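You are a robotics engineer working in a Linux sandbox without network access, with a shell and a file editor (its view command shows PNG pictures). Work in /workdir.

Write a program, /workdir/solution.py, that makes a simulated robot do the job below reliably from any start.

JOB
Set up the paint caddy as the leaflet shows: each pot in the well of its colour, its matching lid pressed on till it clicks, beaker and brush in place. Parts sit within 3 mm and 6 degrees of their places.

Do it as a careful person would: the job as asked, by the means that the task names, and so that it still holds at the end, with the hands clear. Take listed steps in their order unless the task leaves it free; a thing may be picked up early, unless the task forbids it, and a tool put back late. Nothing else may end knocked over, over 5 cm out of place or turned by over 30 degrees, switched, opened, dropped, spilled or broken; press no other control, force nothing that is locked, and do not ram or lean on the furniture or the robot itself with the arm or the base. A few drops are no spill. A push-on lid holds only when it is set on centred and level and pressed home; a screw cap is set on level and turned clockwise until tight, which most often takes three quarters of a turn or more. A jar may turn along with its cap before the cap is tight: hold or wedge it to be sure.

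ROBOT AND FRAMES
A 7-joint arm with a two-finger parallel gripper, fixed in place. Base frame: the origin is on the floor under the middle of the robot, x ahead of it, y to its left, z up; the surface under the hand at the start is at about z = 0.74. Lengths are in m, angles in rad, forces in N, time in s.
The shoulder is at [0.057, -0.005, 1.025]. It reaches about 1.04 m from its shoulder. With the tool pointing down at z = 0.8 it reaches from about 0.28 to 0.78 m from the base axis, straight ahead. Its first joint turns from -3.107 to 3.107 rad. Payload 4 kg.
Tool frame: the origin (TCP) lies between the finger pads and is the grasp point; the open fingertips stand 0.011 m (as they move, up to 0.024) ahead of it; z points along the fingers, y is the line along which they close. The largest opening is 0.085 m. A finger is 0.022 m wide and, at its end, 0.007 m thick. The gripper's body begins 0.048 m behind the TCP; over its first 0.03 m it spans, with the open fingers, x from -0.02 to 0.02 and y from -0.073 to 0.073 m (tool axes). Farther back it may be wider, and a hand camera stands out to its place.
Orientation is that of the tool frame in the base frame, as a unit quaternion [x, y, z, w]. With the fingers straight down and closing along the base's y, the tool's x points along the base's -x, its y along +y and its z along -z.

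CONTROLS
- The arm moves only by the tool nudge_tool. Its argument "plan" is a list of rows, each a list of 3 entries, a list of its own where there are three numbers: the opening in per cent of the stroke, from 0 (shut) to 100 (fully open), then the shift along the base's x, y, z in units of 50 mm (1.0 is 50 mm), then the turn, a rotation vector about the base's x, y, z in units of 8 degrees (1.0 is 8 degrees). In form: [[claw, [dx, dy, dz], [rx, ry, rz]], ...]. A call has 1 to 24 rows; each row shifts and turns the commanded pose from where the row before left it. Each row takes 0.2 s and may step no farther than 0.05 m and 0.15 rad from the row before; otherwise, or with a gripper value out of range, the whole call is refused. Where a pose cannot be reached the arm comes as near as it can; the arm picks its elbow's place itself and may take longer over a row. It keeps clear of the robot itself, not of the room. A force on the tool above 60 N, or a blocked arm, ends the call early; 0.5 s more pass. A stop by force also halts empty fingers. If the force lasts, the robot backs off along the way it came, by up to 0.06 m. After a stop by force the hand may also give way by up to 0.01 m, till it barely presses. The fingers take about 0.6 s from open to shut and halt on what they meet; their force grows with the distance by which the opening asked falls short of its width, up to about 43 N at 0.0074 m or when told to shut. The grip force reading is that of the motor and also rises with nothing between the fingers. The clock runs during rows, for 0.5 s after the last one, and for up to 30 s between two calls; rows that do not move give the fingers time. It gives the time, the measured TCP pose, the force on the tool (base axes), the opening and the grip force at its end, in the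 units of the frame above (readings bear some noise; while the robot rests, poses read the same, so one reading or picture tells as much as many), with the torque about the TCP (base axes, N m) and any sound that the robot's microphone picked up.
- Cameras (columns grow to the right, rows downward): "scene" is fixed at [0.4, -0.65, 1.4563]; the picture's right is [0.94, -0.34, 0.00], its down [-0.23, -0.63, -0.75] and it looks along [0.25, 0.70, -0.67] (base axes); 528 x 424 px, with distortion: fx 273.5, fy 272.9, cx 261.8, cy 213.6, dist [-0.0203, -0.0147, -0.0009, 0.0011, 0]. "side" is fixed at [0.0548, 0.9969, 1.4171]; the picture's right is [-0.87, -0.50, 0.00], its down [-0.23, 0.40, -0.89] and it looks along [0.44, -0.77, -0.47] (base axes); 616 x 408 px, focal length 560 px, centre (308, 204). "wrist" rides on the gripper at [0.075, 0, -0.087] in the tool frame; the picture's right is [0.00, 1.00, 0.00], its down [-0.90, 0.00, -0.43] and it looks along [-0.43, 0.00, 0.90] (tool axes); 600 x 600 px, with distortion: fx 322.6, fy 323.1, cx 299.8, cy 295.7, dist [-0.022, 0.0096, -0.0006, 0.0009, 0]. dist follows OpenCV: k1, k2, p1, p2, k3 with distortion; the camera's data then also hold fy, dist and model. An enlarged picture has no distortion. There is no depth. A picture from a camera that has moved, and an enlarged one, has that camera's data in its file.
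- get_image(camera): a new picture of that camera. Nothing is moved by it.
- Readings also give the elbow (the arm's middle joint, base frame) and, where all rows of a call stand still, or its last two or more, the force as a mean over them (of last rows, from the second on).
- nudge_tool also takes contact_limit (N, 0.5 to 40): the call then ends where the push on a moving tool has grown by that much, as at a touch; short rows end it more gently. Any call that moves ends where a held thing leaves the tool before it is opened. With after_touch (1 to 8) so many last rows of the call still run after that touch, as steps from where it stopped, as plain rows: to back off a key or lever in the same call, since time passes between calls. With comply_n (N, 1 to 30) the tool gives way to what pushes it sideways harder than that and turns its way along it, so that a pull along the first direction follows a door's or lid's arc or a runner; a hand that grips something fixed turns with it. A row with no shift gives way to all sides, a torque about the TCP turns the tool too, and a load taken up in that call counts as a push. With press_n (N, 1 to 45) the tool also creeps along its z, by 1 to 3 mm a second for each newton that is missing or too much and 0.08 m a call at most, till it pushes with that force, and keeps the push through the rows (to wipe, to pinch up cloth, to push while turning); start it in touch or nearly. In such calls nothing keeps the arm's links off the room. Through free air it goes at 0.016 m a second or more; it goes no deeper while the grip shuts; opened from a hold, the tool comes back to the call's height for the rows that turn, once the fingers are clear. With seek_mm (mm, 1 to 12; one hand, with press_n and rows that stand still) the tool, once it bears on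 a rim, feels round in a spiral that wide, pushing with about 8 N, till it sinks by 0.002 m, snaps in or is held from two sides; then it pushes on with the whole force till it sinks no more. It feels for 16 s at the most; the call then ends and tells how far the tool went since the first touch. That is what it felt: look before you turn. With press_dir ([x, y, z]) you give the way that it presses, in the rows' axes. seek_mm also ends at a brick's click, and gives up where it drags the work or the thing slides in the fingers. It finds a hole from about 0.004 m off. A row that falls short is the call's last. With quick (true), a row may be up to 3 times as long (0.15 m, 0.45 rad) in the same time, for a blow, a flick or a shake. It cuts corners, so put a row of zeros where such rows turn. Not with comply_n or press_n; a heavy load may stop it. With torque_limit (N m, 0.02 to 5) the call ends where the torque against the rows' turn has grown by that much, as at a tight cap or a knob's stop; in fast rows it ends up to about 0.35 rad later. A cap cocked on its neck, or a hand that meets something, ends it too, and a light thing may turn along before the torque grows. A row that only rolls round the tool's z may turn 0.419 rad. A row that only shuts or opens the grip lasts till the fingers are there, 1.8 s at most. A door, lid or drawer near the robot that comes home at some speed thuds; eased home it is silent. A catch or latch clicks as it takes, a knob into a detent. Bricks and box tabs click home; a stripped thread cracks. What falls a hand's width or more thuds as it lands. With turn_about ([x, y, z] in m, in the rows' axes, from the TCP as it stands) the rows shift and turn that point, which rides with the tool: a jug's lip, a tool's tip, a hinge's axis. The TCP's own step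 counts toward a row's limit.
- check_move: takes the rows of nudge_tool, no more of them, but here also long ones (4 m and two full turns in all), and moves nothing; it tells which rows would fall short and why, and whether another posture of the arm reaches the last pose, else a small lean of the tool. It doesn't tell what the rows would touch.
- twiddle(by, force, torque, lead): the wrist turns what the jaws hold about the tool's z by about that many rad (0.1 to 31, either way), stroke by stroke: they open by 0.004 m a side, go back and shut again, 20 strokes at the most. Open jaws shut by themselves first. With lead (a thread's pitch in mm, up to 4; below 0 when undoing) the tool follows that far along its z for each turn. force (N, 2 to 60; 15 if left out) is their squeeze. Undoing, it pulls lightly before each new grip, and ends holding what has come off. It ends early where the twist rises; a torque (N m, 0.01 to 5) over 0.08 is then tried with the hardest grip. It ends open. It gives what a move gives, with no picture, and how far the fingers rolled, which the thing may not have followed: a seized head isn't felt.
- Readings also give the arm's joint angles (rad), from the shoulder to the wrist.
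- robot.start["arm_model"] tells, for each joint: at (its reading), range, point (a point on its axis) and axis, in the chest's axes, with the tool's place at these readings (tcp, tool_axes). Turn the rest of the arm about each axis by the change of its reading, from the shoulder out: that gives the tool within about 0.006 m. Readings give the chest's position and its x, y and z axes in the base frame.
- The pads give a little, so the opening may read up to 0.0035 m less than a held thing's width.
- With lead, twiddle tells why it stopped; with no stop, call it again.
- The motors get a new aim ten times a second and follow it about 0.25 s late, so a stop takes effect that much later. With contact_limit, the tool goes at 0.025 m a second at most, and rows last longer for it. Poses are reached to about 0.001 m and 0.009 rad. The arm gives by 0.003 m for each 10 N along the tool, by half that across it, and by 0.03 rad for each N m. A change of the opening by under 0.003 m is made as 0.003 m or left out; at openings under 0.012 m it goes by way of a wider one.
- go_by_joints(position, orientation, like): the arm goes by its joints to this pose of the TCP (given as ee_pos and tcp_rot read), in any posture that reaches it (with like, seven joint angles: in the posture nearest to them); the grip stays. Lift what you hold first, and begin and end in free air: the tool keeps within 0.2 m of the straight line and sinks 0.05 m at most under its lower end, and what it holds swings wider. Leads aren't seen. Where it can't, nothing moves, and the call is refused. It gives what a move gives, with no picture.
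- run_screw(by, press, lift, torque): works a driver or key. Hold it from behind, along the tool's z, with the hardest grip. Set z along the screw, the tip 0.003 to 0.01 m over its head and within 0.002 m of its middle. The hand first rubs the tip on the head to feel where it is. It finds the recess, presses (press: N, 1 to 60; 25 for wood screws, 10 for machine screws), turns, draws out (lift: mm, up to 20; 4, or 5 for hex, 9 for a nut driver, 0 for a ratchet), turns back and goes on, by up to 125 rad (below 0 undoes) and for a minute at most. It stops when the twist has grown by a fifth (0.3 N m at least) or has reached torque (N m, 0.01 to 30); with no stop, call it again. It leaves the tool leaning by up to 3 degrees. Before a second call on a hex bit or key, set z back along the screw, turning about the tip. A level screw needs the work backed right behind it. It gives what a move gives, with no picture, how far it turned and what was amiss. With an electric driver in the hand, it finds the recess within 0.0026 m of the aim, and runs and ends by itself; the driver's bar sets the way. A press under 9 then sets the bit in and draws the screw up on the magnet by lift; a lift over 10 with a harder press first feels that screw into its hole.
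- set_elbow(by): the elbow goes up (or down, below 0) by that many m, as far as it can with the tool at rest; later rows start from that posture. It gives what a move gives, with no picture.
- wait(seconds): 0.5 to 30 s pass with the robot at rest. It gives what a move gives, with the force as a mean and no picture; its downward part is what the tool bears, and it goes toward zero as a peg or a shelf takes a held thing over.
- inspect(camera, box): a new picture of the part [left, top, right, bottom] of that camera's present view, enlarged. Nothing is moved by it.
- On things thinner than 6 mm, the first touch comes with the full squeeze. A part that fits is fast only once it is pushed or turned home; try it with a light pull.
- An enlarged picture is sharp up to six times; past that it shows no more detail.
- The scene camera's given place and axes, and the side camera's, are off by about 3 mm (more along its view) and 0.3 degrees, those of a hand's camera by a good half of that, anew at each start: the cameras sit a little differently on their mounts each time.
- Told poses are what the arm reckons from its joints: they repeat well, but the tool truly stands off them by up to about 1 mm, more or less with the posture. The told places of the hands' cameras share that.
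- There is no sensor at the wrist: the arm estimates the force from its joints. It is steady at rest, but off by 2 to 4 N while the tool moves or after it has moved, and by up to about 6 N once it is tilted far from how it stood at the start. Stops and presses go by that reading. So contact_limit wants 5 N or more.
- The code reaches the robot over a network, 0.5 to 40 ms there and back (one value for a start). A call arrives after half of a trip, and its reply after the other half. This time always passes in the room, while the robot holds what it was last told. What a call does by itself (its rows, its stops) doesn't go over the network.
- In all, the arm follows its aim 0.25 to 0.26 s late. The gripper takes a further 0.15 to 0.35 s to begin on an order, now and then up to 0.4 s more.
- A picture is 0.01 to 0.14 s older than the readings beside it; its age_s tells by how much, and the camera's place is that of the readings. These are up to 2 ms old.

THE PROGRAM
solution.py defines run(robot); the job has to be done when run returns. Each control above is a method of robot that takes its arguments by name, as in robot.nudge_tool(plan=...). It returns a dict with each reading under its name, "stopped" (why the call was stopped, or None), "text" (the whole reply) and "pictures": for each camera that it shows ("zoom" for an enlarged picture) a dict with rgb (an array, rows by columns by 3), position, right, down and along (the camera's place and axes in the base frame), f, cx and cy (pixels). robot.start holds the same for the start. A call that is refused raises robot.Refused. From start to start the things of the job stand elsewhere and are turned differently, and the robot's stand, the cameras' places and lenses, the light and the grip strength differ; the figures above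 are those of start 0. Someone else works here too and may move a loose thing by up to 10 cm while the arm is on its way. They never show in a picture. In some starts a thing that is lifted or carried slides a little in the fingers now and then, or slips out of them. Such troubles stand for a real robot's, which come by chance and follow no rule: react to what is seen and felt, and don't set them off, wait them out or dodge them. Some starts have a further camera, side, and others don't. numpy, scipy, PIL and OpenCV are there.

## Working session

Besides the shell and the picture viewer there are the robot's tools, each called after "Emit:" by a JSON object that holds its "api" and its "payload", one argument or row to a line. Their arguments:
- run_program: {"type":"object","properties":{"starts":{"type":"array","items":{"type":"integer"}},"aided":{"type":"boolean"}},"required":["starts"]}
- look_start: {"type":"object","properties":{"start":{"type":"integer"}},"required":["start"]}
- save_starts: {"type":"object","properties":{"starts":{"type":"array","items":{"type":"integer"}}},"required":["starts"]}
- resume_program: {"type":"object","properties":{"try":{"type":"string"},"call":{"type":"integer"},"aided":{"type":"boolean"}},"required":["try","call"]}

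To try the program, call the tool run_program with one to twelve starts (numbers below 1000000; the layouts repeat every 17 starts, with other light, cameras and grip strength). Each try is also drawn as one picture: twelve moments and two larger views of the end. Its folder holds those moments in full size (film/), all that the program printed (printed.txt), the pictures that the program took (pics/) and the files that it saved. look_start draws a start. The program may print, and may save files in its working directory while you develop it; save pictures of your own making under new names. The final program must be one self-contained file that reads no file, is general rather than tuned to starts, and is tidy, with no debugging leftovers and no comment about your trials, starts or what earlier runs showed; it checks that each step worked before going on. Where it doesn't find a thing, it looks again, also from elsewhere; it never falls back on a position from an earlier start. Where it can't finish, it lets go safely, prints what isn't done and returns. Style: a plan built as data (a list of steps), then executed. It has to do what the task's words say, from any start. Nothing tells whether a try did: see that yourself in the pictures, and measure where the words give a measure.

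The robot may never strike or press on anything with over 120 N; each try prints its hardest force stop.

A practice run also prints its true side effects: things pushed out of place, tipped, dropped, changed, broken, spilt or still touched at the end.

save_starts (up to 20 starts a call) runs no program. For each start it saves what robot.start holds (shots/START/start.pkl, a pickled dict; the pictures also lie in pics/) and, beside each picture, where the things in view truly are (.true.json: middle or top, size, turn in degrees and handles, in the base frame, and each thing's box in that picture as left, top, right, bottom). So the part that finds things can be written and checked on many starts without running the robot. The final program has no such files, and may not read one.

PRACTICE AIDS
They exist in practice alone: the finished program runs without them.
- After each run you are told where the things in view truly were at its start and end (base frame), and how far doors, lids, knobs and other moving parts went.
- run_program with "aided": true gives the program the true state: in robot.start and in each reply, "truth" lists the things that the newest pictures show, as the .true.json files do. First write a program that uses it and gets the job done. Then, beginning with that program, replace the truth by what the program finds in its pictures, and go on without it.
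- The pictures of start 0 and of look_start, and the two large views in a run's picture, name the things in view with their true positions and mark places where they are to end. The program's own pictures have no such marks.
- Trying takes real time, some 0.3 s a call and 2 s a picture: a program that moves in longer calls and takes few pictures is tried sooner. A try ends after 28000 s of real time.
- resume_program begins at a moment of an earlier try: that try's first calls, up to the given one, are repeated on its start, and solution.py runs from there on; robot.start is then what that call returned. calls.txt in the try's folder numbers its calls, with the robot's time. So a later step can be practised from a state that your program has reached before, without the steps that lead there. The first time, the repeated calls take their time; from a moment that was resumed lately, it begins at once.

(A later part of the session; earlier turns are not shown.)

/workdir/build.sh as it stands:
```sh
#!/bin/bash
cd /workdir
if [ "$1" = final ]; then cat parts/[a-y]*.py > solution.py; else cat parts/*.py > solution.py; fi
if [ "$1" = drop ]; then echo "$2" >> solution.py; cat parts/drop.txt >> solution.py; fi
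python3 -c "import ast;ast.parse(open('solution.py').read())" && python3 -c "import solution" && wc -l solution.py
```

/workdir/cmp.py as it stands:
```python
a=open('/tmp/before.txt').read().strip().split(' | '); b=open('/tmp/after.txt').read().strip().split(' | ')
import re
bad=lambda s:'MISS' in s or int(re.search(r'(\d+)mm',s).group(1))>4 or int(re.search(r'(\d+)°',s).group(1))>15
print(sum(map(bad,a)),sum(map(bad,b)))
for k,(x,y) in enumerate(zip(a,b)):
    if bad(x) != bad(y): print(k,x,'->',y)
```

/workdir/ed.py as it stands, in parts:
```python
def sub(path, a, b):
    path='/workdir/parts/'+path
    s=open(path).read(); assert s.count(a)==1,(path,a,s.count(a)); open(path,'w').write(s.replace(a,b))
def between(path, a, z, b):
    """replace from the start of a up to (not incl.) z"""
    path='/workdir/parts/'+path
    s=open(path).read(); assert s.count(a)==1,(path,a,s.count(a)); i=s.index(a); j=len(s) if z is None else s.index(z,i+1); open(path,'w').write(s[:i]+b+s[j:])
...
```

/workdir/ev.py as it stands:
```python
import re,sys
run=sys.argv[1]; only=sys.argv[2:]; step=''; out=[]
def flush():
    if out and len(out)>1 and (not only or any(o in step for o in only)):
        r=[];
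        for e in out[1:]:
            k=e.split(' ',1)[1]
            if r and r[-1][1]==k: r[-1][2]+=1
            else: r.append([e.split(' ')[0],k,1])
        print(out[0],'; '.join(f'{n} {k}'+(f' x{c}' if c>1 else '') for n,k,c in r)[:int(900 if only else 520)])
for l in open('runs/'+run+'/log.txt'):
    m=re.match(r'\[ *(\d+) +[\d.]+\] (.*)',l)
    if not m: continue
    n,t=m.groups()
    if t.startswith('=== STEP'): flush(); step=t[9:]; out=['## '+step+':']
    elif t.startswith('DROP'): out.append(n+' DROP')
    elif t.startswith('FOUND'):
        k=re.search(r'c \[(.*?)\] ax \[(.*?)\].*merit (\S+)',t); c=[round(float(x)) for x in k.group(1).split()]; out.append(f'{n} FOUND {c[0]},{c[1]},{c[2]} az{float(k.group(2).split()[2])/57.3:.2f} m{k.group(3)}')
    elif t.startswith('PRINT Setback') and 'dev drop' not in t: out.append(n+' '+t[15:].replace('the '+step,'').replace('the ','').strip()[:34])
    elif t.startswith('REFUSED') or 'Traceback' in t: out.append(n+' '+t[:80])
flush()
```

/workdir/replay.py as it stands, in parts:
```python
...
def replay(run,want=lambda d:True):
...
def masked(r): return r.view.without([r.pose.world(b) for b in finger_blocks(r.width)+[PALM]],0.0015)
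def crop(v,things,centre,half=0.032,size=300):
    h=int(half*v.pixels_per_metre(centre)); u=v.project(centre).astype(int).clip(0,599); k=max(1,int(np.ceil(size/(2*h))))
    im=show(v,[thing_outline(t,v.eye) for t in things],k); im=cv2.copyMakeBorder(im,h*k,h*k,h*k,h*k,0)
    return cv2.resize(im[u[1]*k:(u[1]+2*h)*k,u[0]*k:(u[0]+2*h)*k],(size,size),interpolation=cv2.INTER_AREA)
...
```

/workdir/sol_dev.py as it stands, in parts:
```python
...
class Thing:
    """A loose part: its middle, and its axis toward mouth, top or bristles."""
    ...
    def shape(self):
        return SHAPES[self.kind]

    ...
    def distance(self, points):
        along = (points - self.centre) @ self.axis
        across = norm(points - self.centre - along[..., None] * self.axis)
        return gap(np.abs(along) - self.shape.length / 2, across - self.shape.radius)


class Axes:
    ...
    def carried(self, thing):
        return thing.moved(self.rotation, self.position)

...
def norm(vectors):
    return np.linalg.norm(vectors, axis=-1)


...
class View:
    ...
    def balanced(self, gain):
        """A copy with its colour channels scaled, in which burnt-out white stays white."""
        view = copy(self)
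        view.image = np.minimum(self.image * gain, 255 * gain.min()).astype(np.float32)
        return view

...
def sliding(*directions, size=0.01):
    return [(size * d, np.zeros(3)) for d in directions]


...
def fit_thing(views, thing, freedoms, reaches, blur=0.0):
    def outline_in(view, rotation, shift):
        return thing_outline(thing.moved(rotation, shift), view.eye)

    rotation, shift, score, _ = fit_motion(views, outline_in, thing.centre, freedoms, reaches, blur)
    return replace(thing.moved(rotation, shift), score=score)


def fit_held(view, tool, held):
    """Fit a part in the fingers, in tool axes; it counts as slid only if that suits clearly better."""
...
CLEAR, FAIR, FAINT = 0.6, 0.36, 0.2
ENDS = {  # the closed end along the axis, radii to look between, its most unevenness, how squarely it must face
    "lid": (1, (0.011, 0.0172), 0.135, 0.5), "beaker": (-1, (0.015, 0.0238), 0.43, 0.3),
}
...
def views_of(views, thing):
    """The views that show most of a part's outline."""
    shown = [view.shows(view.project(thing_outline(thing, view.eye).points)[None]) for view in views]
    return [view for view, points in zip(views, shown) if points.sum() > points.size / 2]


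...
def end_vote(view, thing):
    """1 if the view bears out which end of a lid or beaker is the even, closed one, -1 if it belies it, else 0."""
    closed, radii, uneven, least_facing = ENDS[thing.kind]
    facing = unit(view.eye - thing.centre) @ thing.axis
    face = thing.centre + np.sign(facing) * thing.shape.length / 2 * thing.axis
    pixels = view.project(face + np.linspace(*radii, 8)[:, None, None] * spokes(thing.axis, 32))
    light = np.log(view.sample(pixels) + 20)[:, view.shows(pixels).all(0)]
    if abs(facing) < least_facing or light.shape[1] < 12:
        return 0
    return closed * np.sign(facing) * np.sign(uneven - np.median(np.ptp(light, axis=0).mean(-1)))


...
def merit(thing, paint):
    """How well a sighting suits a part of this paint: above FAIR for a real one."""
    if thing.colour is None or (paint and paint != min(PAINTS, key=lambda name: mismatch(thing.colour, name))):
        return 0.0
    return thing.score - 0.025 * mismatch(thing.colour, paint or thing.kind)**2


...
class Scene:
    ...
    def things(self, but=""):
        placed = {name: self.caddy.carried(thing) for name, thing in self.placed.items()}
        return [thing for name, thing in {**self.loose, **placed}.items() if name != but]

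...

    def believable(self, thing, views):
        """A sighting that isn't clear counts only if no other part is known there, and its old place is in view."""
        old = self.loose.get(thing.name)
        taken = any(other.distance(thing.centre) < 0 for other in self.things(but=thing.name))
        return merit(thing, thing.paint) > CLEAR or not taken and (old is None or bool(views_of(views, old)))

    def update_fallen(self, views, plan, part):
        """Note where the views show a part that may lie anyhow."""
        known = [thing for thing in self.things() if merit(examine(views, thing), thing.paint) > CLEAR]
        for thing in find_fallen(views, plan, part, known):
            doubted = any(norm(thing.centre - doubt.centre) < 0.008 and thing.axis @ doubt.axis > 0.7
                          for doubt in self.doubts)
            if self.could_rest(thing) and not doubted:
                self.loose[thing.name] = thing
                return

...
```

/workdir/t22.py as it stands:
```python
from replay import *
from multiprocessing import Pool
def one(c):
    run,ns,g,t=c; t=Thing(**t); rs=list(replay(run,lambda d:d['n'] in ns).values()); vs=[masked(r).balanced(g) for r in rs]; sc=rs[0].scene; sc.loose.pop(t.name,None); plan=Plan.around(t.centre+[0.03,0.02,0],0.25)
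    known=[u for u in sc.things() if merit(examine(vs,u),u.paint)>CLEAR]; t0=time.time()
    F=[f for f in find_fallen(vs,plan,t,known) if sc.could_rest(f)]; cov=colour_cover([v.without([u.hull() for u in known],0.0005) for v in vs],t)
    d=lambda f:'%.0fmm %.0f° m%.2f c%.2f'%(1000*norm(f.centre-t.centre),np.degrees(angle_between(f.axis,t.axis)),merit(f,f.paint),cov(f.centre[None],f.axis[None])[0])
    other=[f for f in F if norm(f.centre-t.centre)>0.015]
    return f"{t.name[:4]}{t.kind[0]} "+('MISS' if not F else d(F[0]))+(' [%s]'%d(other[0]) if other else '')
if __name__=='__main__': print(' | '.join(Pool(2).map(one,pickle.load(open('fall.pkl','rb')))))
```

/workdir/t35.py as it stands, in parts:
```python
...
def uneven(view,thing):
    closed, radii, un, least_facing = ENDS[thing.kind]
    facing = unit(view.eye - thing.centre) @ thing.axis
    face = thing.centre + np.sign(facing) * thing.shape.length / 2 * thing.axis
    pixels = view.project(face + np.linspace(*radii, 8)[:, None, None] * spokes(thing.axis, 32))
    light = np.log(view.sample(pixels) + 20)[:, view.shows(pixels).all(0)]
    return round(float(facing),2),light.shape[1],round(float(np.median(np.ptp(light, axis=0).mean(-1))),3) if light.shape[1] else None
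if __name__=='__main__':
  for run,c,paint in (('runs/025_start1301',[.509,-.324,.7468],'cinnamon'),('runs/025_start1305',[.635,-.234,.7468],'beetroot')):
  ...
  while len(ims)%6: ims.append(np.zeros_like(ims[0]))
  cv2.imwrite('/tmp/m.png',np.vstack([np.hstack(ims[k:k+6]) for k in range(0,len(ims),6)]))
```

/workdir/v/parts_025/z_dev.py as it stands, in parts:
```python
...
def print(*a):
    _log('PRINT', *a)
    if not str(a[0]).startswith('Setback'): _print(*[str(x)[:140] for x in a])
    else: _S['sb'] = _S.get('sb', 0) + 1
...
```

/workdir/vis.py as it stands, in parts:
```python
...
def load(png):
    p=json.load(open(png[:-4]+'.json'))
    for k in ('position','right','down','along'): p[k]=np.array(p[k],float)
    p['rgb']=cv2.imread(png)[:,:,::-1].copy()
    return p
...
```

```bash
cd /workdir && export OMP_NUM_THREADS=1 && cat > t36.py <<'EOF'
from replay import *
from t35 import uneven
from multiprocessing import Pool
def upright(run):
    out=[]
    try: R=replay(run,lambda d:d['caller'][-1:] in (['sight'],['search']) and 'gain' in d)
    except Exception as e: return out
    for r in list(R.values())[::2]:
        v=masked(r).balanced(r.gain)
        for t in r.scene.loose.values():
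            if t.kind=='lid' and t.axis[2]>0.98 and norm(t.centre-v.eye)<0.35 and views_of([v],t):
                e=fit_thing([v],t,sliding(X,Y),(0.004,0.002,0.001),blur=0.0009)
                if e.score>0.4 and norm(e.centre-t.centre)<0.004:
                    f,n,u=uneven(v,e)
                    if u is not None and n>=12: out.append((f,n,u,e.score,run,r.n,t.name))
    return out
def fallen(c):
    run,ns,g,t=c; t=Thing(**t); out=[]
    if t.kind!='lid': return out
    for r in replay(run,lambda d:ns[0]<=d['n']<ns[-1]+14 and d['caller'][-1:] in (['sight'],['search'])).values():
        v=masked(r).balanced(g)
        if views_of([v],t):
            e=fit_thing([v],t,sliding(X,Y),(0.004,0.002,0.001),blur=0.0009)
            if e.score>0.4:
                f,n,u=uneven(v,e)
                if u is not None and n>=12: out.append((f,n,u,e.score,run,r.n,t.name,round(float(t.axis[2]),2)))
    return out
if __name__=='__main__':
    P=Pool(2)
    U=sum(P.map(upright,sorted(glob.glob('runs/023_*'))),[])
    F=sum(P.map(fallen,pickle.load(open('fall.pkl','rb'))),[])
    pickle.dump((U,F),open('/tmp/uf.pkl','wb'))
    for lo,hi in ((0.2,0.3),(0.3,0.4),(0.4,0.5),(0.5,0.6),(0.6,0.8),(0.8,1.01)):
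        a=np.array([x[1:3] for x in U if lo<=x[0]<hi]).reshape(-1,2)
        b=np.array([x[1:3] for x in F if lo<=-x[0]<hi]).reshape(-1,2)
        print(lo,hi,'upright n',len(a),'wrong',(a[:,1]>0.135).sum(),'| open side n',len(b),'wrong',(b[:,1]<0.135).sum(), np.sort(b[:,1])[:6].tolist())
    print([ (x[0],x[1],x[2],round(float(x[3]),2)) for x in U if x[2]>0.135 and x[0]>0.3])
EOF
time python3 t36.py
```

```text
0.2 0.3 upright n 0 wrong 0 | open side n 8 wrong 6 [0.093, 0.103, 0.114, 0.114, 0.13, 0.13]
0.3 0.4 upright n 0 wrong 0 | open side n 12 wrong 2 [0.037, 0.134, 0.511, 0.573, 0.622, 0.657]
0.4 0.5 upright n 0 wrong 0 | open side n 10 wrong 0 [0.592, 0.639, 0.659, 0.666, 0.683, 0.687]
0.5 0.6 upright n 3 wrong 0 | open side n 0 wrong 0 []
0.6 0.8 upright n 33 wrong 1 | open side n 2 wrong 0 [0.181, 0.181]
0.8 1.01 upright n 121 wrong 1 | open side n 42 wrong 2 [0.041, 0.066, 0.147, 0.195, 0.196, 0.203]
[(0.8, 17, 0.152, 0.75), (0.63, 20, 0.152, 0.51)]
real	0m11.529s
user	0m18.864s
sys	0m1.400s
```

```bash
cd /workdir && export OMP_NUM_THREADS=1 && python3 - <<'EOF'
import pickle
U,F=pickle.load(open('/tmp/uf.pkl','rb'))
print([(x[0],x[1],x[2],round(float(x[3]),2),x[4][5:],x[5],x[7]) for x in F if 0.28<=-x[0]<0.5])
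print('closed side seen in fallen:',[(x[0],x[1],x[2],x[7]) for x in F if 0.28<=x[0]<0.5])
EOF
python3 t22.py > /tmp/before.txt; cp /tmp/before.txt /tmp/after.txt; python3 cmp.py
```

```text
[(-0.48, 32, 0.659, 0.87, '021_start36', 294, -1.0), (-0.39, 32, 0.673, 0.89, '021_start36', 296, -1.0), (-0.48, 32, 0.809, 0.82, '021_start36', 317, -1.0), (-0.39, 32, 0.842, 0.85, '021_start36', 319, -1.0), (-0.48, 32, 0.812, 0.87, '021_start36', 339, -1.0), (-0.38, 32, 0.795, 0.87, '021_start36', 341, -1.0), (-0.48, 32, 0.639, 0.83, '021_start36', 489, -1.0), (-0.38, 32, 0.573, 0.77, '021_start36', 491, -1.0), (-0.47, 32, 0.592, 0.92, '021_start43', 246, -1.0), (-0.37, 32, 0.657, 0.83, '021_start43', 248, -1.0), (-0.48, 32, 0.683, 0.79, '021_start43', 268, -1.0), (-0.37, 32, 0.511, 0.82, '021_start43', 270, -1.0), (-0.48, 32, 0.687, 0.79, '021_start43', 291, -1.0), (-0.37, 32, 0.665, 0.84, '021_start43', 293, -1.0), (-0.29, 32, 0.221, 0.62, '021_start43', 329, 0.0), (-0.47, 32, 0.717, 0.68, '021_start46', 370, -1.0), (-0.37, 32, 0.713, 0.84, '021_start46', 372, -1.0), (-0.47, 32, 0.773, 0.78, '021_start46', 394, -1.0), (-0.37, 32, 0.819, 0.83, '021_start46', 396, -1.0), (-0.3, 32, 0.037, 0.67, '021_start46', 457, 0.0), (-0.47, 32, 0.666, 0.67, '021_start49', 692, -1.0), (-0.37, 32, 0.622, 0.73, '021_start49', 694, -1.0), (-0.29, 32, 0.205, 0.73, '021_start49', 712, 0.0), (-0.35, 32, 0.134, 0.54, '017_start6', 226, 0.0)]
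closed side seen in fallen: [(0.39, 32, 0.22, 0.11), (0.38, 32, 0.204, 0.11), (0.31, 32, 0.074, 0.0), (0.31, 32, 0.064, 0.0), (0.39, 32, 0.284, 0.0), (0.47, 32, 0.203, 0.0), (0.47, 32, 0.203, 0.0)]
10 10
```

```bash
cd /workdir && export OMP_NUM_THREADS=1 && PYTHONPATH=. python3 - <<'EOF'
from ed import *
sub(B,'ENDS = {  # the closed end along the axis, radii to look between, its most unevenness, how squarely it must face\n',
      'ENDS = {  # the closed end along the axis, radii to look between, its most unevenness, its least facing when aslant\n')
sub(B,'    if abs(facing) < least_facing or light.shape[1] < 12:\n',
      '    if abs(facing) < (0.3 if thing.plumb else least_facing) or light.shape[1] < 12:\n')
between(D,'    def believable(self, thing, views):','    def update_fallen',
'''    def believable(self, thing, views):
        """Whether a sighting outweighs what is known; it never turns a known part over or puts it inside another."""
        old, clear = self.loose.get(thing.name), merit(thing, thing.paint) > CLEAR
        taken = any(other.distance(thing.centre) < 0 for other in self.things(but=thing.name))
        if old is None:
            return clear or not taken
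        return not taken and not thing.tipped and (clear or bool(views_of(views, old)))

''')
EOF
./build.sh && python3 t22.py > /tmp/after.txt; python3 cmp.py; awk 'length>120' parts/[a-e]*.py | head; cat parts/c_arm.py
```

```text
2001 solution.py
10 10


# --------------------------------------------------------------------------
# The arm
# --------------------------------------------------------------------------

SHOULDER = np.array([0.057, -0.005, 1.025])
UPPER_ARM, FOREARM, WRIST = 0.4208, 0.3143, 0.3095
DOWNWARD = np.diag([1.0, -1.0, -1.0])
MOST_TWIST = 2.7


class Setback(Exception):
    """Something went wrong that another attempt may mend."""


class DeadEnd(Setback):
    """Another attempt at once would only end the same way."""


@dataclass(frozen=True)
class Pose(Axes):
    """A tool pose, with the camera's side of the hand facing along yaw.

    The fingers point down, swung toward that side by pitch and sideways by roll.
    """
    position: np.ndarray
    yaw: float
    pitch: float = 0.0
    roll: float = 0.0

    @staticmethod
    def of(reading):
        rotation = Rotation.from_quat(reading["tcp_rot"]) * Rotation.from_matrix(DOWNWARD)
        yaw, roll, dip = rotation.as_euler("ZXY")
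        return Pose(np.array(reading["ee_pos"], float), yaw, -dip, roll)

    @staticmethod
    def of_polar(radius, bearing, height, twist, pitch, roll=0.0):
        position = SHOULDER + radius * level(bearing) + (height - SHOULDER[2]) * UP
        return Pose(position, bearing + twist, pitch, roll)

    @cached_property
    def rotation(self):
        return Rotation.from_euler("ZXY", [self.yaw, self.roll, -self.pitch]).as_matrix() @ DOWNWARD

    @property
    def bearing(self):
        return heading(self.position - SHOULDER)

    @property
    def twist(self):
        return wrap(self.yaw - self.bearing)

    @property
    def polar(self):
        radius = norm((self.position - SHOULDER)[:2])
        return np.array([radius, self.bearing, self.position[2], self.twist, self.pitch, self.roll])

    @cached_property
    def posture(self):
        """With the elbow up: the wrist's distance from the shoulder, its bend and its twist."""
        wrist = self.world(-WRIST * UP) - SHOULDER
        span = norm(wrist)
        corner = np.arccos(np.clip((FOREARM**2 + span**2 - UPPER_ARM**2) / (2 * FOREARM * span), -1, 1))
        rise = np.arcsin(wrist[2] / span) - corner
        forearm = np.cos(rise) * level(heading(wrist)) + np.sin(rise) * UP
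        return span, angle_between(forearm, self.rotation[:, 2]), wrap(self.yaw - heading(wrist))

    @property
    def reach(self):
        """What the arm has to spare here, as a length; below 0 out of reach."""
        span, bend, twist = self.posture
        return min(0.725 - span, span - 0.255, 0.2 * (1.98 - bend), 0.1 * (MOST_TWIST - abs(twist)))

    def shifted(self, shift):
        return replace(self, position=self.position + shift)

    def raised(self, height):
        return self.shifted(height * UP)

    def back(self, distance):
        return self.shifted(-distance * self.rotation[:, 2])

    def at_height(self, height):
        return self.raised(height - self.position[2])

    def step_to(self, other):
        return other.position - self.position, Rotation.from_matrix(other.rotation @ self.rotation.T).as_rotvec()


def swing(start, stop, shares, inset=0.0):
    """Poses on the way round the shoulder, drawn in by inset at the middle."""
    first, last = start.polar, stop.polar
    return [Pose.of_polar(*(first + share * (last - first) - inset * np.sin(np.pi * share) * np.eye(6)[0]))
            for share in shares]


class Arm:
    """Moves the tool from its measured pose, and looks through the hand camera."""

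    def __init__(self, robot):
        self.robot = robot
        self.setbacks = Setback, robot.Refused
        self.claw = 100.0
        self.mount_error = np.zeros(6)
        self.colour_gain = np.ones(3)
        self.clicked = False
        self.stuck = False
        self.note(robot.start)

    def note(self, reading):
        self.pose = Pose.of(reading)
        self.width = reading["gripper_width"]
        self.push = reading["contact_force"][2]
        self.joints = reading["joint angles"]
        self.clicked |= any(word in str(reading.get("heard")) for word in ("snap", "click"))

    def send(self, steps, **limits):
        """Run (shift, turn) steps. Returns why the arm stopped early, or None."""
        rows = [[self.claw, (shift / 0.05).tolist(), (np.degrees(spin) / 8).tolist()] for shift, spin in steps]
        for first in range(0, len(rows), 24):
            reading = self.robot.nudge_tool(plan=rows[first:first + 24], **limits)
            self.note(reading)
            if reading["stopped"]:
                return reading["stopped"]
        return None

    def move(self, *stops, inset=0.0):
        """Go smoothly through free air, easing in and out of each stop; more gently with a load."""
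        poses, speed = [self.pose], 0.7 if self.claw == 0 else 1.0
        for stop in stops:
            trial = swing(poses[-1], stop, np.linspace(0, 1, 9), inset)
            rows = 8 / speed * max(max(norm(shift) / 0.03, norm(spin) / 0.093)
                                   for shift, spin in map(Pose.step_to, trial, trial[1:]))
            shares = np.linspace(0, 1, int(rows) + 2)[1:]
            poses += swing(poses[-1], stop, shares**2 * (3 - 2 * shares), inset)
        why = self.send(map(Pose.step_to, poses, poses[1:]))
        if why:
            raise Setback(f"the arm was {why}")
        shift, spin = self.pose.step_to(stops[-1])
        if norm(shift) > 0.01 or norm(spin) > 0.1:
            self.stuck = True
            raise Setback("the arm fell short")

    def feel(self, stop, limit=8.0, pace=0.004):
        """Go slowly in a straight line. Returns True if a touch ended the move."""
        shift, spin = self.pose.step_to(stop)
        count = int(max(norm(shift) / pace, norm(spin) / 0.03)) + 1
        return self.send([(shift / count, spin / count)] * count, contact_limit=limit) is not None

    def grip(self, opening):
        self.claw = float(np.clip(100 * opening / STROKE, 0, 100))
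        self.wait()

    def wait(self, rows=1):
        self.send([(np.zeros(3), np.zeros(3))] * rows)

    @property
    def tangled(self):
        """Whether a move fell short, the elbow has swung far out or the wrist has turned over."""
        return self.stuck or abs(self.joints[2]) > 1.1 or abs(self.joints[4]) > 1.4 or self.joints[5] < 0.1

    def unwind(self, pose):
        """Go to a pose by the joints, into the plain posture with the elbow up."""
        self.note(self.robot.go_by_joints(
            position=pose.position.tolist(), orientation=Rotation.from_matrix(pose.rotation).as_quat().tolist(),
            like=[float(pose.bearing), 0.3, 0.0, 1.6, 0.0, 1.0, 0.0]))

    def look(self):
        """A picture from the hand camera, with nothing masked."""
        picture = self.robot.get_image(camera="wrist")["pictures"]["wrist"]
        return View(picture, self.pose).corrected(self.mount_error).balanced(self.colour_gain)

    def past_hand(self, view):
        return view.without([self.pose.world(block) for block in finger_blocks(self.width) + [PALM]], 0.0015)
```

Emit:
{"api": "run_program", "payload": {
  "starts": [1301,1305,1311]
}}

```text
start 1301: the program ran to its end; ended at 469 s after 355 calls; force stops 0; side effects: none; picture: runs/027_start1301/film.png
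truly, at the start (base frame, m): paint caddy middle [0.565, 0.1, 0.764], turned -90.0 degrees; turmeric paint pot middle [0.571, 0.293, 0.763], turned 54.0 degrees; paprika paint pot middle [0.437, 0.224, 0.763], turned 10.0 degrees; cinnamon paint pot middle [0.666, 0.532, 0.763], turned -64.0 degrees; spinach paint pot middle [0.731, 0.119, 0.763], turned 39.0 degrees; beetroot paint pot middle [0.388, 0.43, 0.763], turned -94.0 degrees; charcoal paint pot middle [0.69, 0.204, 0.763], turned 176.0 degrees; water beaker middle [0.43, -0.081, 0.771], turned -174.0 degrees; chubby paintbrush middle [0.426, 0.324, 0.747], turned 148.0 degrees; turmeric pot lid middle [0.448, -0.203, 0.747], turned -103.0 degrees; paprika pot lid middle [0.621, -0.086, 0.747], turned 70.0 degrees; cinnamon pot lid middle [0.509, -0.324, 0.747], turned -111.0 degrees; spinach pot lid middle [0.714, -0.136, 0.747], turned -178.0 degrees; beetroot pot lid middle [0.359, 0.09, 0.747], turned -147.0 degrees; charcoal pot lid middle [0.51, -0.109, 0.747], turned 67.0 degrees
truly, at the end (base frame, m): paint caddy middle [0.565, 0.1, 0.764], turned -90.0 degrees; turmeric paint pot middle [0.616, 0.199, 0.777], turned 43.0 degrees; paprika paint pot middle [0.615, 0.135, 0.777], turned 23.0 degrees; cinnamon paint pot middle [0.615, 0.072, 0.777], turned -38.0 degrees; spinach paint pot middle [0.55, 0.199, 0.777], turned 22.0 degrees; beetroot paint pot middle [0.549, 0.135, 0.777], turned -100.0 degrees; charcoal paint pot middle [0.549, 0.071, 0.777], turned -143.0 degrees; water beaker middle [0.583, 0.005, 0.785], turned 169.0 degrees; chubby paintbrush middle [0.494, 0.1, 0.784], turned -90.0 degrees; turmeric pot lid middle [0.616, 0.199, 0.798], turned -26.0 degrees; paprika pot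 lid middle [0.615, 0.135, 0.798], turned 168.0 degrees; cinnamon pot lid middle [0.615, 0.072, 0.798], turned -41.0 degrees; spinach pot lid middle [0.55, 0.199, 0.798], turned -75.0 degrees; beetroot pot lid middle [0.549, 0.135, 0.798], turned -120.0 degrees; charcoal pot lid middle [0.549, 0.071, 0.798], turned 133.0 degrees; leaflet middle [0.886, 0.059, 0.873], turned -94.0 degrees
The caddy is set up.
setbacks 2 calls 355 robot time 469 real 687

start 1305: the program ran to its end; ended at 466 s after 342 calls; force stops 0; side effects: none; picture: runs/027_start1305/film.png
truly, at the start (base frame, m): paint caddy middle [0.565, 0.016, 0.764], turned -90.0 degrees; turmeric paint pot middle [0.62, 0.211, 0.763], turned -7.0 degrees; paprika paint pot middle [0.337, 0.2, 0.763], turned -136.0 degrees; cinnamon paint pot middle [0.503, 0.383, 0.763], turned 142.0 degrees; spinach paint pot middle [0.422, 0.108, 0.763], turned 173.0 degrees; beetroot paint pot middle [0.403, 0.201, 0.763], turned 99.0 degrees; charcoal paint pot middle [0.748, 0.419, 0.763], turned -103.0 degrees; water beaker middle [0.728, 0.118, 0.771], turned 127.0 degrees; chubby paintbrush middle [0.741, 0.269, 0.747], turned 130.0 degrees; turmeric pot lid middle [0.702, -0.328, 0.747], turned -31.0 degrees; paprika pot lid middle [0.525, -0.192, 0.747], turned 169.0 degrees; cinnamon pot lid middle [0.734, -0.156, 0.747], turned -28.0 degrees; spinach pot lid middle [0.584, -0.408, 0.747], turned -21.0 degrees; beetroot pot lid middle [0.635, -0.234, 0.747], turned -136.0 degrees; charcoal pot lid middle [0.705, -0.06, 0.747], turned -160.0 degrees
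truly, at the end (base frame, m): paint caddy middle [0.565, 0.016, 0.764], turned -90.0 degrees; turmeric paint pot middle [0.615, 0.116, 0.777], turned -16.0 degrees; paprika paint pot middle [0.616, 0.052, 0.777], turned -121.0 degrees; cinnamon paint pot middle [0.616, -0.013, 0.777], turned 55.0 degrees; spinach paint pot middle [0.549, 0.114, 0.777], turned -148.0 degrees; beetroot paint pot middle [0.549, 0.052, 0.777], turned 126.0 degrees; charcoal paint pot middle [0.549, -0.012, 0.777], turned -45.0 degrees; water beaker middle [0.583, -0.078, 0.785], turned 55.0 degrees; chubby paintbrush middle [0.494, 0.016, 0.784], turned -90.0 degrees; turmeric pot lid middle [0.615, 0.116, 0.798], turned 38.0 degrees; paprika pot lid middle [0.616, 0.052, 0.798], turned -118.0 degrees; cinnamon pot lid middle [0.616, -0.013, 0.798], turned 13.0 degrees; spinach pot lid middle [0.549, 0.114, 0.798], turned 59.0 degrees; beetroot pot lid middle [0.549, 0.052, 0.798], turned -63.0 degrees; charcoal pot lid middle [0.549, -0.012, 0.798], turned -111.0 degrees; leaflet middle [0.899, -0.041, 0.873], turned -86.0 degrees
The caddy is set up.
setbacks 2 calls 342 robot time 466 real 669

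start 1311: the program ran to its end; ended at 432 s after 327 calls; force stops 0; side effects: none; picture: runs/027_start1311/film.png
truly, at the start (base frame, m): paint caddy middle [0.434, -0.489, 0.764], turned 54.0 degrees; turmeric paint pot middle [0.633, -0.378, 0.763], turned 64.0 degrees; paprika paint pot middle [0.348, -0.356, 0.763], turned -21.0 degrees; cinnamon paint pot middle [0.643, -0.162, 0.763], turned -57.0 degrees; spinach paint pot middle [0.447, -0.157, 0.763], turned 130.0 degrees; beetroot paint pot middle [0.531, -0.129, 0.763], turned 46.0 degrees; charcoal paint pot middle [0.586, -0.231, 0.763], turned 31.0 degrees; water beaker middle [0.266, -0.423, 0.771], turned -38.0 degrees; chubby paintbrush middle [0.786, -0.11, 0.747], turned -147.0 degrees; turmeric pot lid middle [0.395, -0.301, 0.747], turned 120.0 degrees; paprika pot lid middle [0.292, -0.661, 0.747], turned -1.0 degrees; cinnamon pot lid middle [0.329, -0.729, 0.747], turned 72.0 degrees; spinach pot lid middle [0.081, -0.435, 0.747], turned -132.0 degrees; beetroot pot lid middle [0.075, -0.626, 0.747], turned 172.0 degrees; charcoal pot lid middle [0.194, -0.392, 0.747], turned 8.0 degrees
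truly, at the end (base frame, m): paint caddy middle [0.434, -0.489, 0.764], turned 54.0 degrees; turmeric paint pot middle [0.336, -0.539, 0.777], turned 38.0 degrees; paprika paint pot middle [0.373, -0.489, 0.777], turned -57.0 degrees; cinnamon paint pot middle [0.411, -0.437, 0.777], turned -121.0 degrees; spinach paint pot middle [0.388, -0.578, 0.777], turned 90.0 degrees; beetroot paint pot middle [0.427, -0.528, 0.777], turned -25.0 degrees; charcoal paint pot middle [0.464, -0.476, 0.777], turned -25.0 degrees; water beaker middle [0.476, -0.402, 0.785], turned 12.0 degrees; chubby paintbrush middle [0.493, -0.532, 0.784], turned 54.0 degrees; turmeric pot lid middle [0.336, -0.539, 0.798], turned 85.0 degrees; paprika pot lid middle [0.373, -0.489, 0.798], turned -17.0 degrees; cinnamon pot lid middle [0.411, -0.437, 0.798], turned 168.0 degrees; spinach pot lid middle [0.388, -0.578, 0.798], turned -120.0 degrees; beetroot pot lid middle [0.427, -0.528, 0.798], turned 174.0 degrees; charcoal pot lid middle [0.464, -0.476, 0.798], turned -16.0 degrees; leaflet middle [0.755, -0.562, 0.873], turned -149.0 degrees
The caddy is set up.
setbacks 0 calls 327 robot time 432 real 650
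```

```bash
cd /workdir && grep -h PRINT runs/027_start1301/log.txt runs/027_start1305/log.txt; python3 ev.py 027_start1301 | tail -30; python3 ev.py 027_start1305 | tail -30
```

```text
[203  278.9] PRINT Setback: the cinnamon lid doesn't show in the fingers
[206  281.2] PRINT Setback: the cinnamon lid doesn't show in the fingers
[355  468.7] PRINT The caddy is set up.
[ 81  126.0] PRINT Setback: the arm was stopped in row 4: the held thing left the tool; the commanded pose is now the measured one
[102  168.6] PRINT Setback: the spinach pot needs another grip
[342  466.1] PRINT The caddy is set up.
## cinnamon lid: 203 doesn't show in fingers x2
## spinach pot: 81 arm was stopped in row 4: held thi; 89 FOUND 435,69,759 az0.00 m0.64; 102 needs another grip
```

```bash
cd /workdir && cat lg.sh; ./lg.sh 027_start1301 192 236 | cut -c1-170
```

```text
#!/bin/bash
# lg.sh RUN from to
awk -v a=$2 -v b=$3 '{n=substr($0,2,4)+0; if (substr($0,1,1)=="[" && n>=a && n<=b) print}' runs/$1/log.txt | sed -e 's/ q \[[^]]*\]//' -e 's/^\[ *\([0-9]*\) *[0-9.]*\]/\1/' -e 's/STOP stopped in row [0-9]*: the force on the tool changed.*/TOUCH/' | tr -s ' ' | cut -c1-130
192 nudge 5 p [614.4 133.9 913. ] F [1.9 0.2 0. ] w 0.0 g 20 
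193 nudge 1 p [614.3 133.7 913. ] F [0.5 0.3 1.5] w 84.9 g 0 
194 caddy True [565.2 100. -0.4] yaw -89.95 sc 0.87
194 check True paprika lid (array([0.5, 0.3, 0. ]), 0.81)
194 === STEP cinnamon lid
194 best_grip [ 509.3 -323.8 764.6] tw 0 pi 0.0 ro 0.0 reach 169 strain 6.6
195 nudge 17 p [ 508.7 -323.3 849.9] F [ 0.6 -1.2 1.1] w 54.1 g 0 
196 sight cinnamon lid c [ 508.8 -324. 746.8] ax [ 0. 0. 57.3] sc 0.59 merit 0.58
197 nudge 2 p [ 509.9 -324. 790.5] F [ 0.9 -0.6 0.9] w 54.1 g 0 
198 sight cinnamon lid c [ 508.7 -323.7 746.8] ax [ 0. 0. 57.3] sc 0.83 merit 0.81
198 grip [ 508.7 -323.7 764.6] tw 0 pi 0.0 ro 0.0 reach 170
199 nudge 6 G p [ 508.1 -323.8 764. ] F [ 0.1 -1.5 0.7] w 54.1 g 0 
200 nudge 1 p [ 508. -323.7 764.1] F [ 0.2 -1.5 0.4] w 39.1 g 25 
201 nudge 4 p [ 508.5 -323.8 845.6] F [-0.4 -0.1 1.2] w 39.1 g 25 
202 nudge 24 p [615.5 71.5 854.6] F [-0.4 0.7 0.9] w 39.1 g 24 
203 held0 cinnamon lid c [ 0.7 -0. 17.3] ax [ -0.5 -0. -57.3] sc 0.83 merit 0.81
203 PRINT Setback: the cinnamon lid doesn't show in the fingers
204 nudge 3 p [615.5 71. 854.5] F [-0.3 0.6 0.7] w 39.1 g 24 
205 nudge 1 p [614.5 71.2 855.7] F [ 0.5 0.5 -0.7] w 39.1 g 24 
206 held0 cinnamon lid c [ 0.7 -0. 17.3] ax [ -0.5 -0. -57.3] sc 0.83 merit 0.81
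206 PRINT Setback: the cinnamon lid doesn't show in the fingers
207 nudge 3 p [614.7 71.3 855.6] F [ 0.5 0.2 -0.6] w 39.1 g 25 
207 ASIDE
207 rest 7.3 [545.3 428.3 764.1] tw -15 pi -0.5 ro 0.0 reach 68 cinnamon lid c [545.8 428.5 746.8] ax [-0. -0. 57.3] sc 0.83 merit
208 nudge 19 p [545.3 427.7 844.1] F [ 0.3 0.1 -0.2] w 39.1 g 24 
209 nudge 1 p [545.6 428.9 824.6] F [-0.9 0. 1.3] w 39.1 g 24 
210 nudge 17 G p [546.3 429.5 769.5] F [-0.4 1.2 1.4] w 39.1 g 25 TOUCH
211 nudge 1 p [545.6 428.6 769.4] F [-0.1 -0.3 -0.4] w 49.9 g 0 
212 nudge 3 p [546.3 428.8 855. ] F [-0.7 -0.7 0.3] w 49.9 g 0 
212 best_grip [545.8 428.5 764.6] tw 0 pi 0.0 ro 0.0 reach 70 strain 6.5
213 nudge 3 p [545.7 429.2 849.4] F [-0.4 0.2 1.2] w 53.1 g 0 
214 sight cinnamon lid c [557.9 435.1 746.8] ax [ 0. 0. 57.3] sc 0.71 merit 0.69
214 best_grip [557.9 435.1 764.6] tw 0 pi 0.0 ro 0.0 reach 56 strain 6.6
215 nudge 1 p [558. 434.5 848.9] F [-0.8 0.3 1.1] w 53.1 g 0 
216 sight cinnamon lid c [558. 434.6 746.8] ax [ 0. 0. 57.3] sc 0.69 merit 0.67
217 nudge 2 p [557.8 435. 790.4] F [-0.2 0.9 0.9] w 53.1 g 0 
218 sight cinnamon lid c [557.6 434.2 746.8] ax [ 0. 0. 57.3] sc 0.75 merit 0.72
218 grip [557.6 434.2 764.6] tw 0 pi 0.0 ro 0.0 reach 57
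219 nudge 6 G p [558.1 434. 764.4] F [ 0.1 -0.1 1.3] w 53.1 g 0 
220 nudge 1 p [558. 434.2 764.6] F [ 0.6 -0.4 -0.2] w 40.0 g 25 
221 nudge 4 p [558. 434. 845.6] F [ 0.3 -0.1 -0.6] w 40.0 g 25 
222 nudge 19 p [616. 71.5 855. ] F [-0.1 0.5 0.8] w 40.0 g 25 
223 held0 cinnamon lid c [-0.5 -0. 17.8] ax [ 0.5 0. -57.3] sc 0.75 merit 0.72
223 held cinnamon lid c [-0.4 0.1 17.7] ax [ 0.5 0. -57.3] sc 0.61 merit 0.59
223 caddy True [565.3 99.8 -0.2] yaw -89.87 sc 0.89
224 nudge 2 p [615.4 71.7 831.4] F [ 0.7 -1. 0.1] w 40.0 g 25 
225 held0 cinnamon lid c [-0.4 0.1 17.7] ax [ 0.5 0. -57.3] sc 0.61 merit 0.59
225 held cinnamon lid c [-0.4 0.2 17.6] ax [ 0.5 0. -57.3] sc 0.69 merit 0.67
225 caddy True [564.9 99.9 0.1] yaw -89.93 sc 0.89
225 seat [615.4 71.6 815.9] tw 45 pi 0.5 ro 0.0 reach 154
226 nudge 2 G p [616. 71.8 828.7] F [-0.9 -0.1 1.2] w 40.0 g 25 
227 nudge 2 G p [614.9 72.4 825. ] F [ 1. -0.6 0.6] w 40.0 g 25 
228 nudge 3 G p [615.6 71.7 819.5] F [0.2 1.2 0.9] w 40.0 g 25 
229 nudge 2 G p [616. 72. 817.] F [-1.8 -1.3 5.9] w 40.0 g 25 
230 nudge 2 G p [615.9 71.8 816.9] F [-2.1 -0.9 9.2] w 40.0 g 24 
230 lower short 1.0
231 nudge 1 p [616. 71.8 816.8] F [-3.2 -0.9 14. ] w 40.0 g 25 
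232 nudge 1 p [616.3 72. 816. ] F [-3.5 -1.2 17.7] w 40.0 g 24 
233 nudge 1 p [616.5 72.2 813.3] F [-3.1 -1.6 18.7] w 40.0 g 24 
234 nudge 1 p [616.2 72. 810.5] F [-2.2 1. 18.4] w 39.6 g 24 snap 
235 nudge 2 p [616. 71.8 810.5] F [1.6 0.9 8.5] w 39.6 g 24 
235 press True
236 nudge 1 p [615.7 71.8 810.6] F [ 0.4 -0.2 -0.1] w 50.8 g 0 
```

```bash
cd /workdir && export OMP_NUM_THREADS=1 && cat > t37.py <<'EOF'
from replay import *
R=replay('runs/027_start1301',lambda d:d['n'] in (203,206,223))
ims=[]
for n,r in R.items():
    t=r.pose.carried(r.held); v=r.view.balanced(r.gain)
    ims.append(crop(v,[],t.centre,0.045,400))
    s=fit_held(v,r.pose,r.held); print(n,np.round(1000*s.centre,1),np.round(np.degrees(s.axis),1),round(float(s.score),2))
cv2.imwrite('/tmp/m.png',np.hstack(ims))
EOF
python3 t37.py
```

```text
203 [ 7.5 -0.2 20.7] [ -8.7   0.  -56.6] 0.25
206 [ 7.1 -0.2 21.5] [ -9.3  -0.  -56.5] 0.2
223 [-0.4  0.1 17.7] [  0.5   0.  -57.3] 0.61
```

View /tmp/m.png

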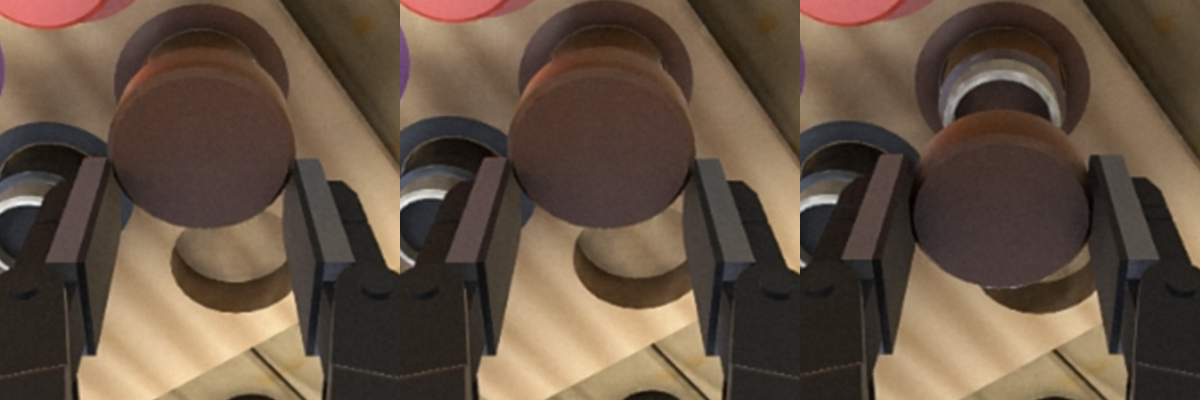

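```bash
cd /workdir && ./build.sh final && cp solution.py v/final_028.py && cp -r parts v/parts_028 && awk 'length>120' solution.py | wc -l && grep -nE "open\(|pickle|truth|_log|debug|start [0-9]" solution.py; python3 -m pyflakes solution.py 2>/dev/null | head
```

```text
1908 solution.py
0
```

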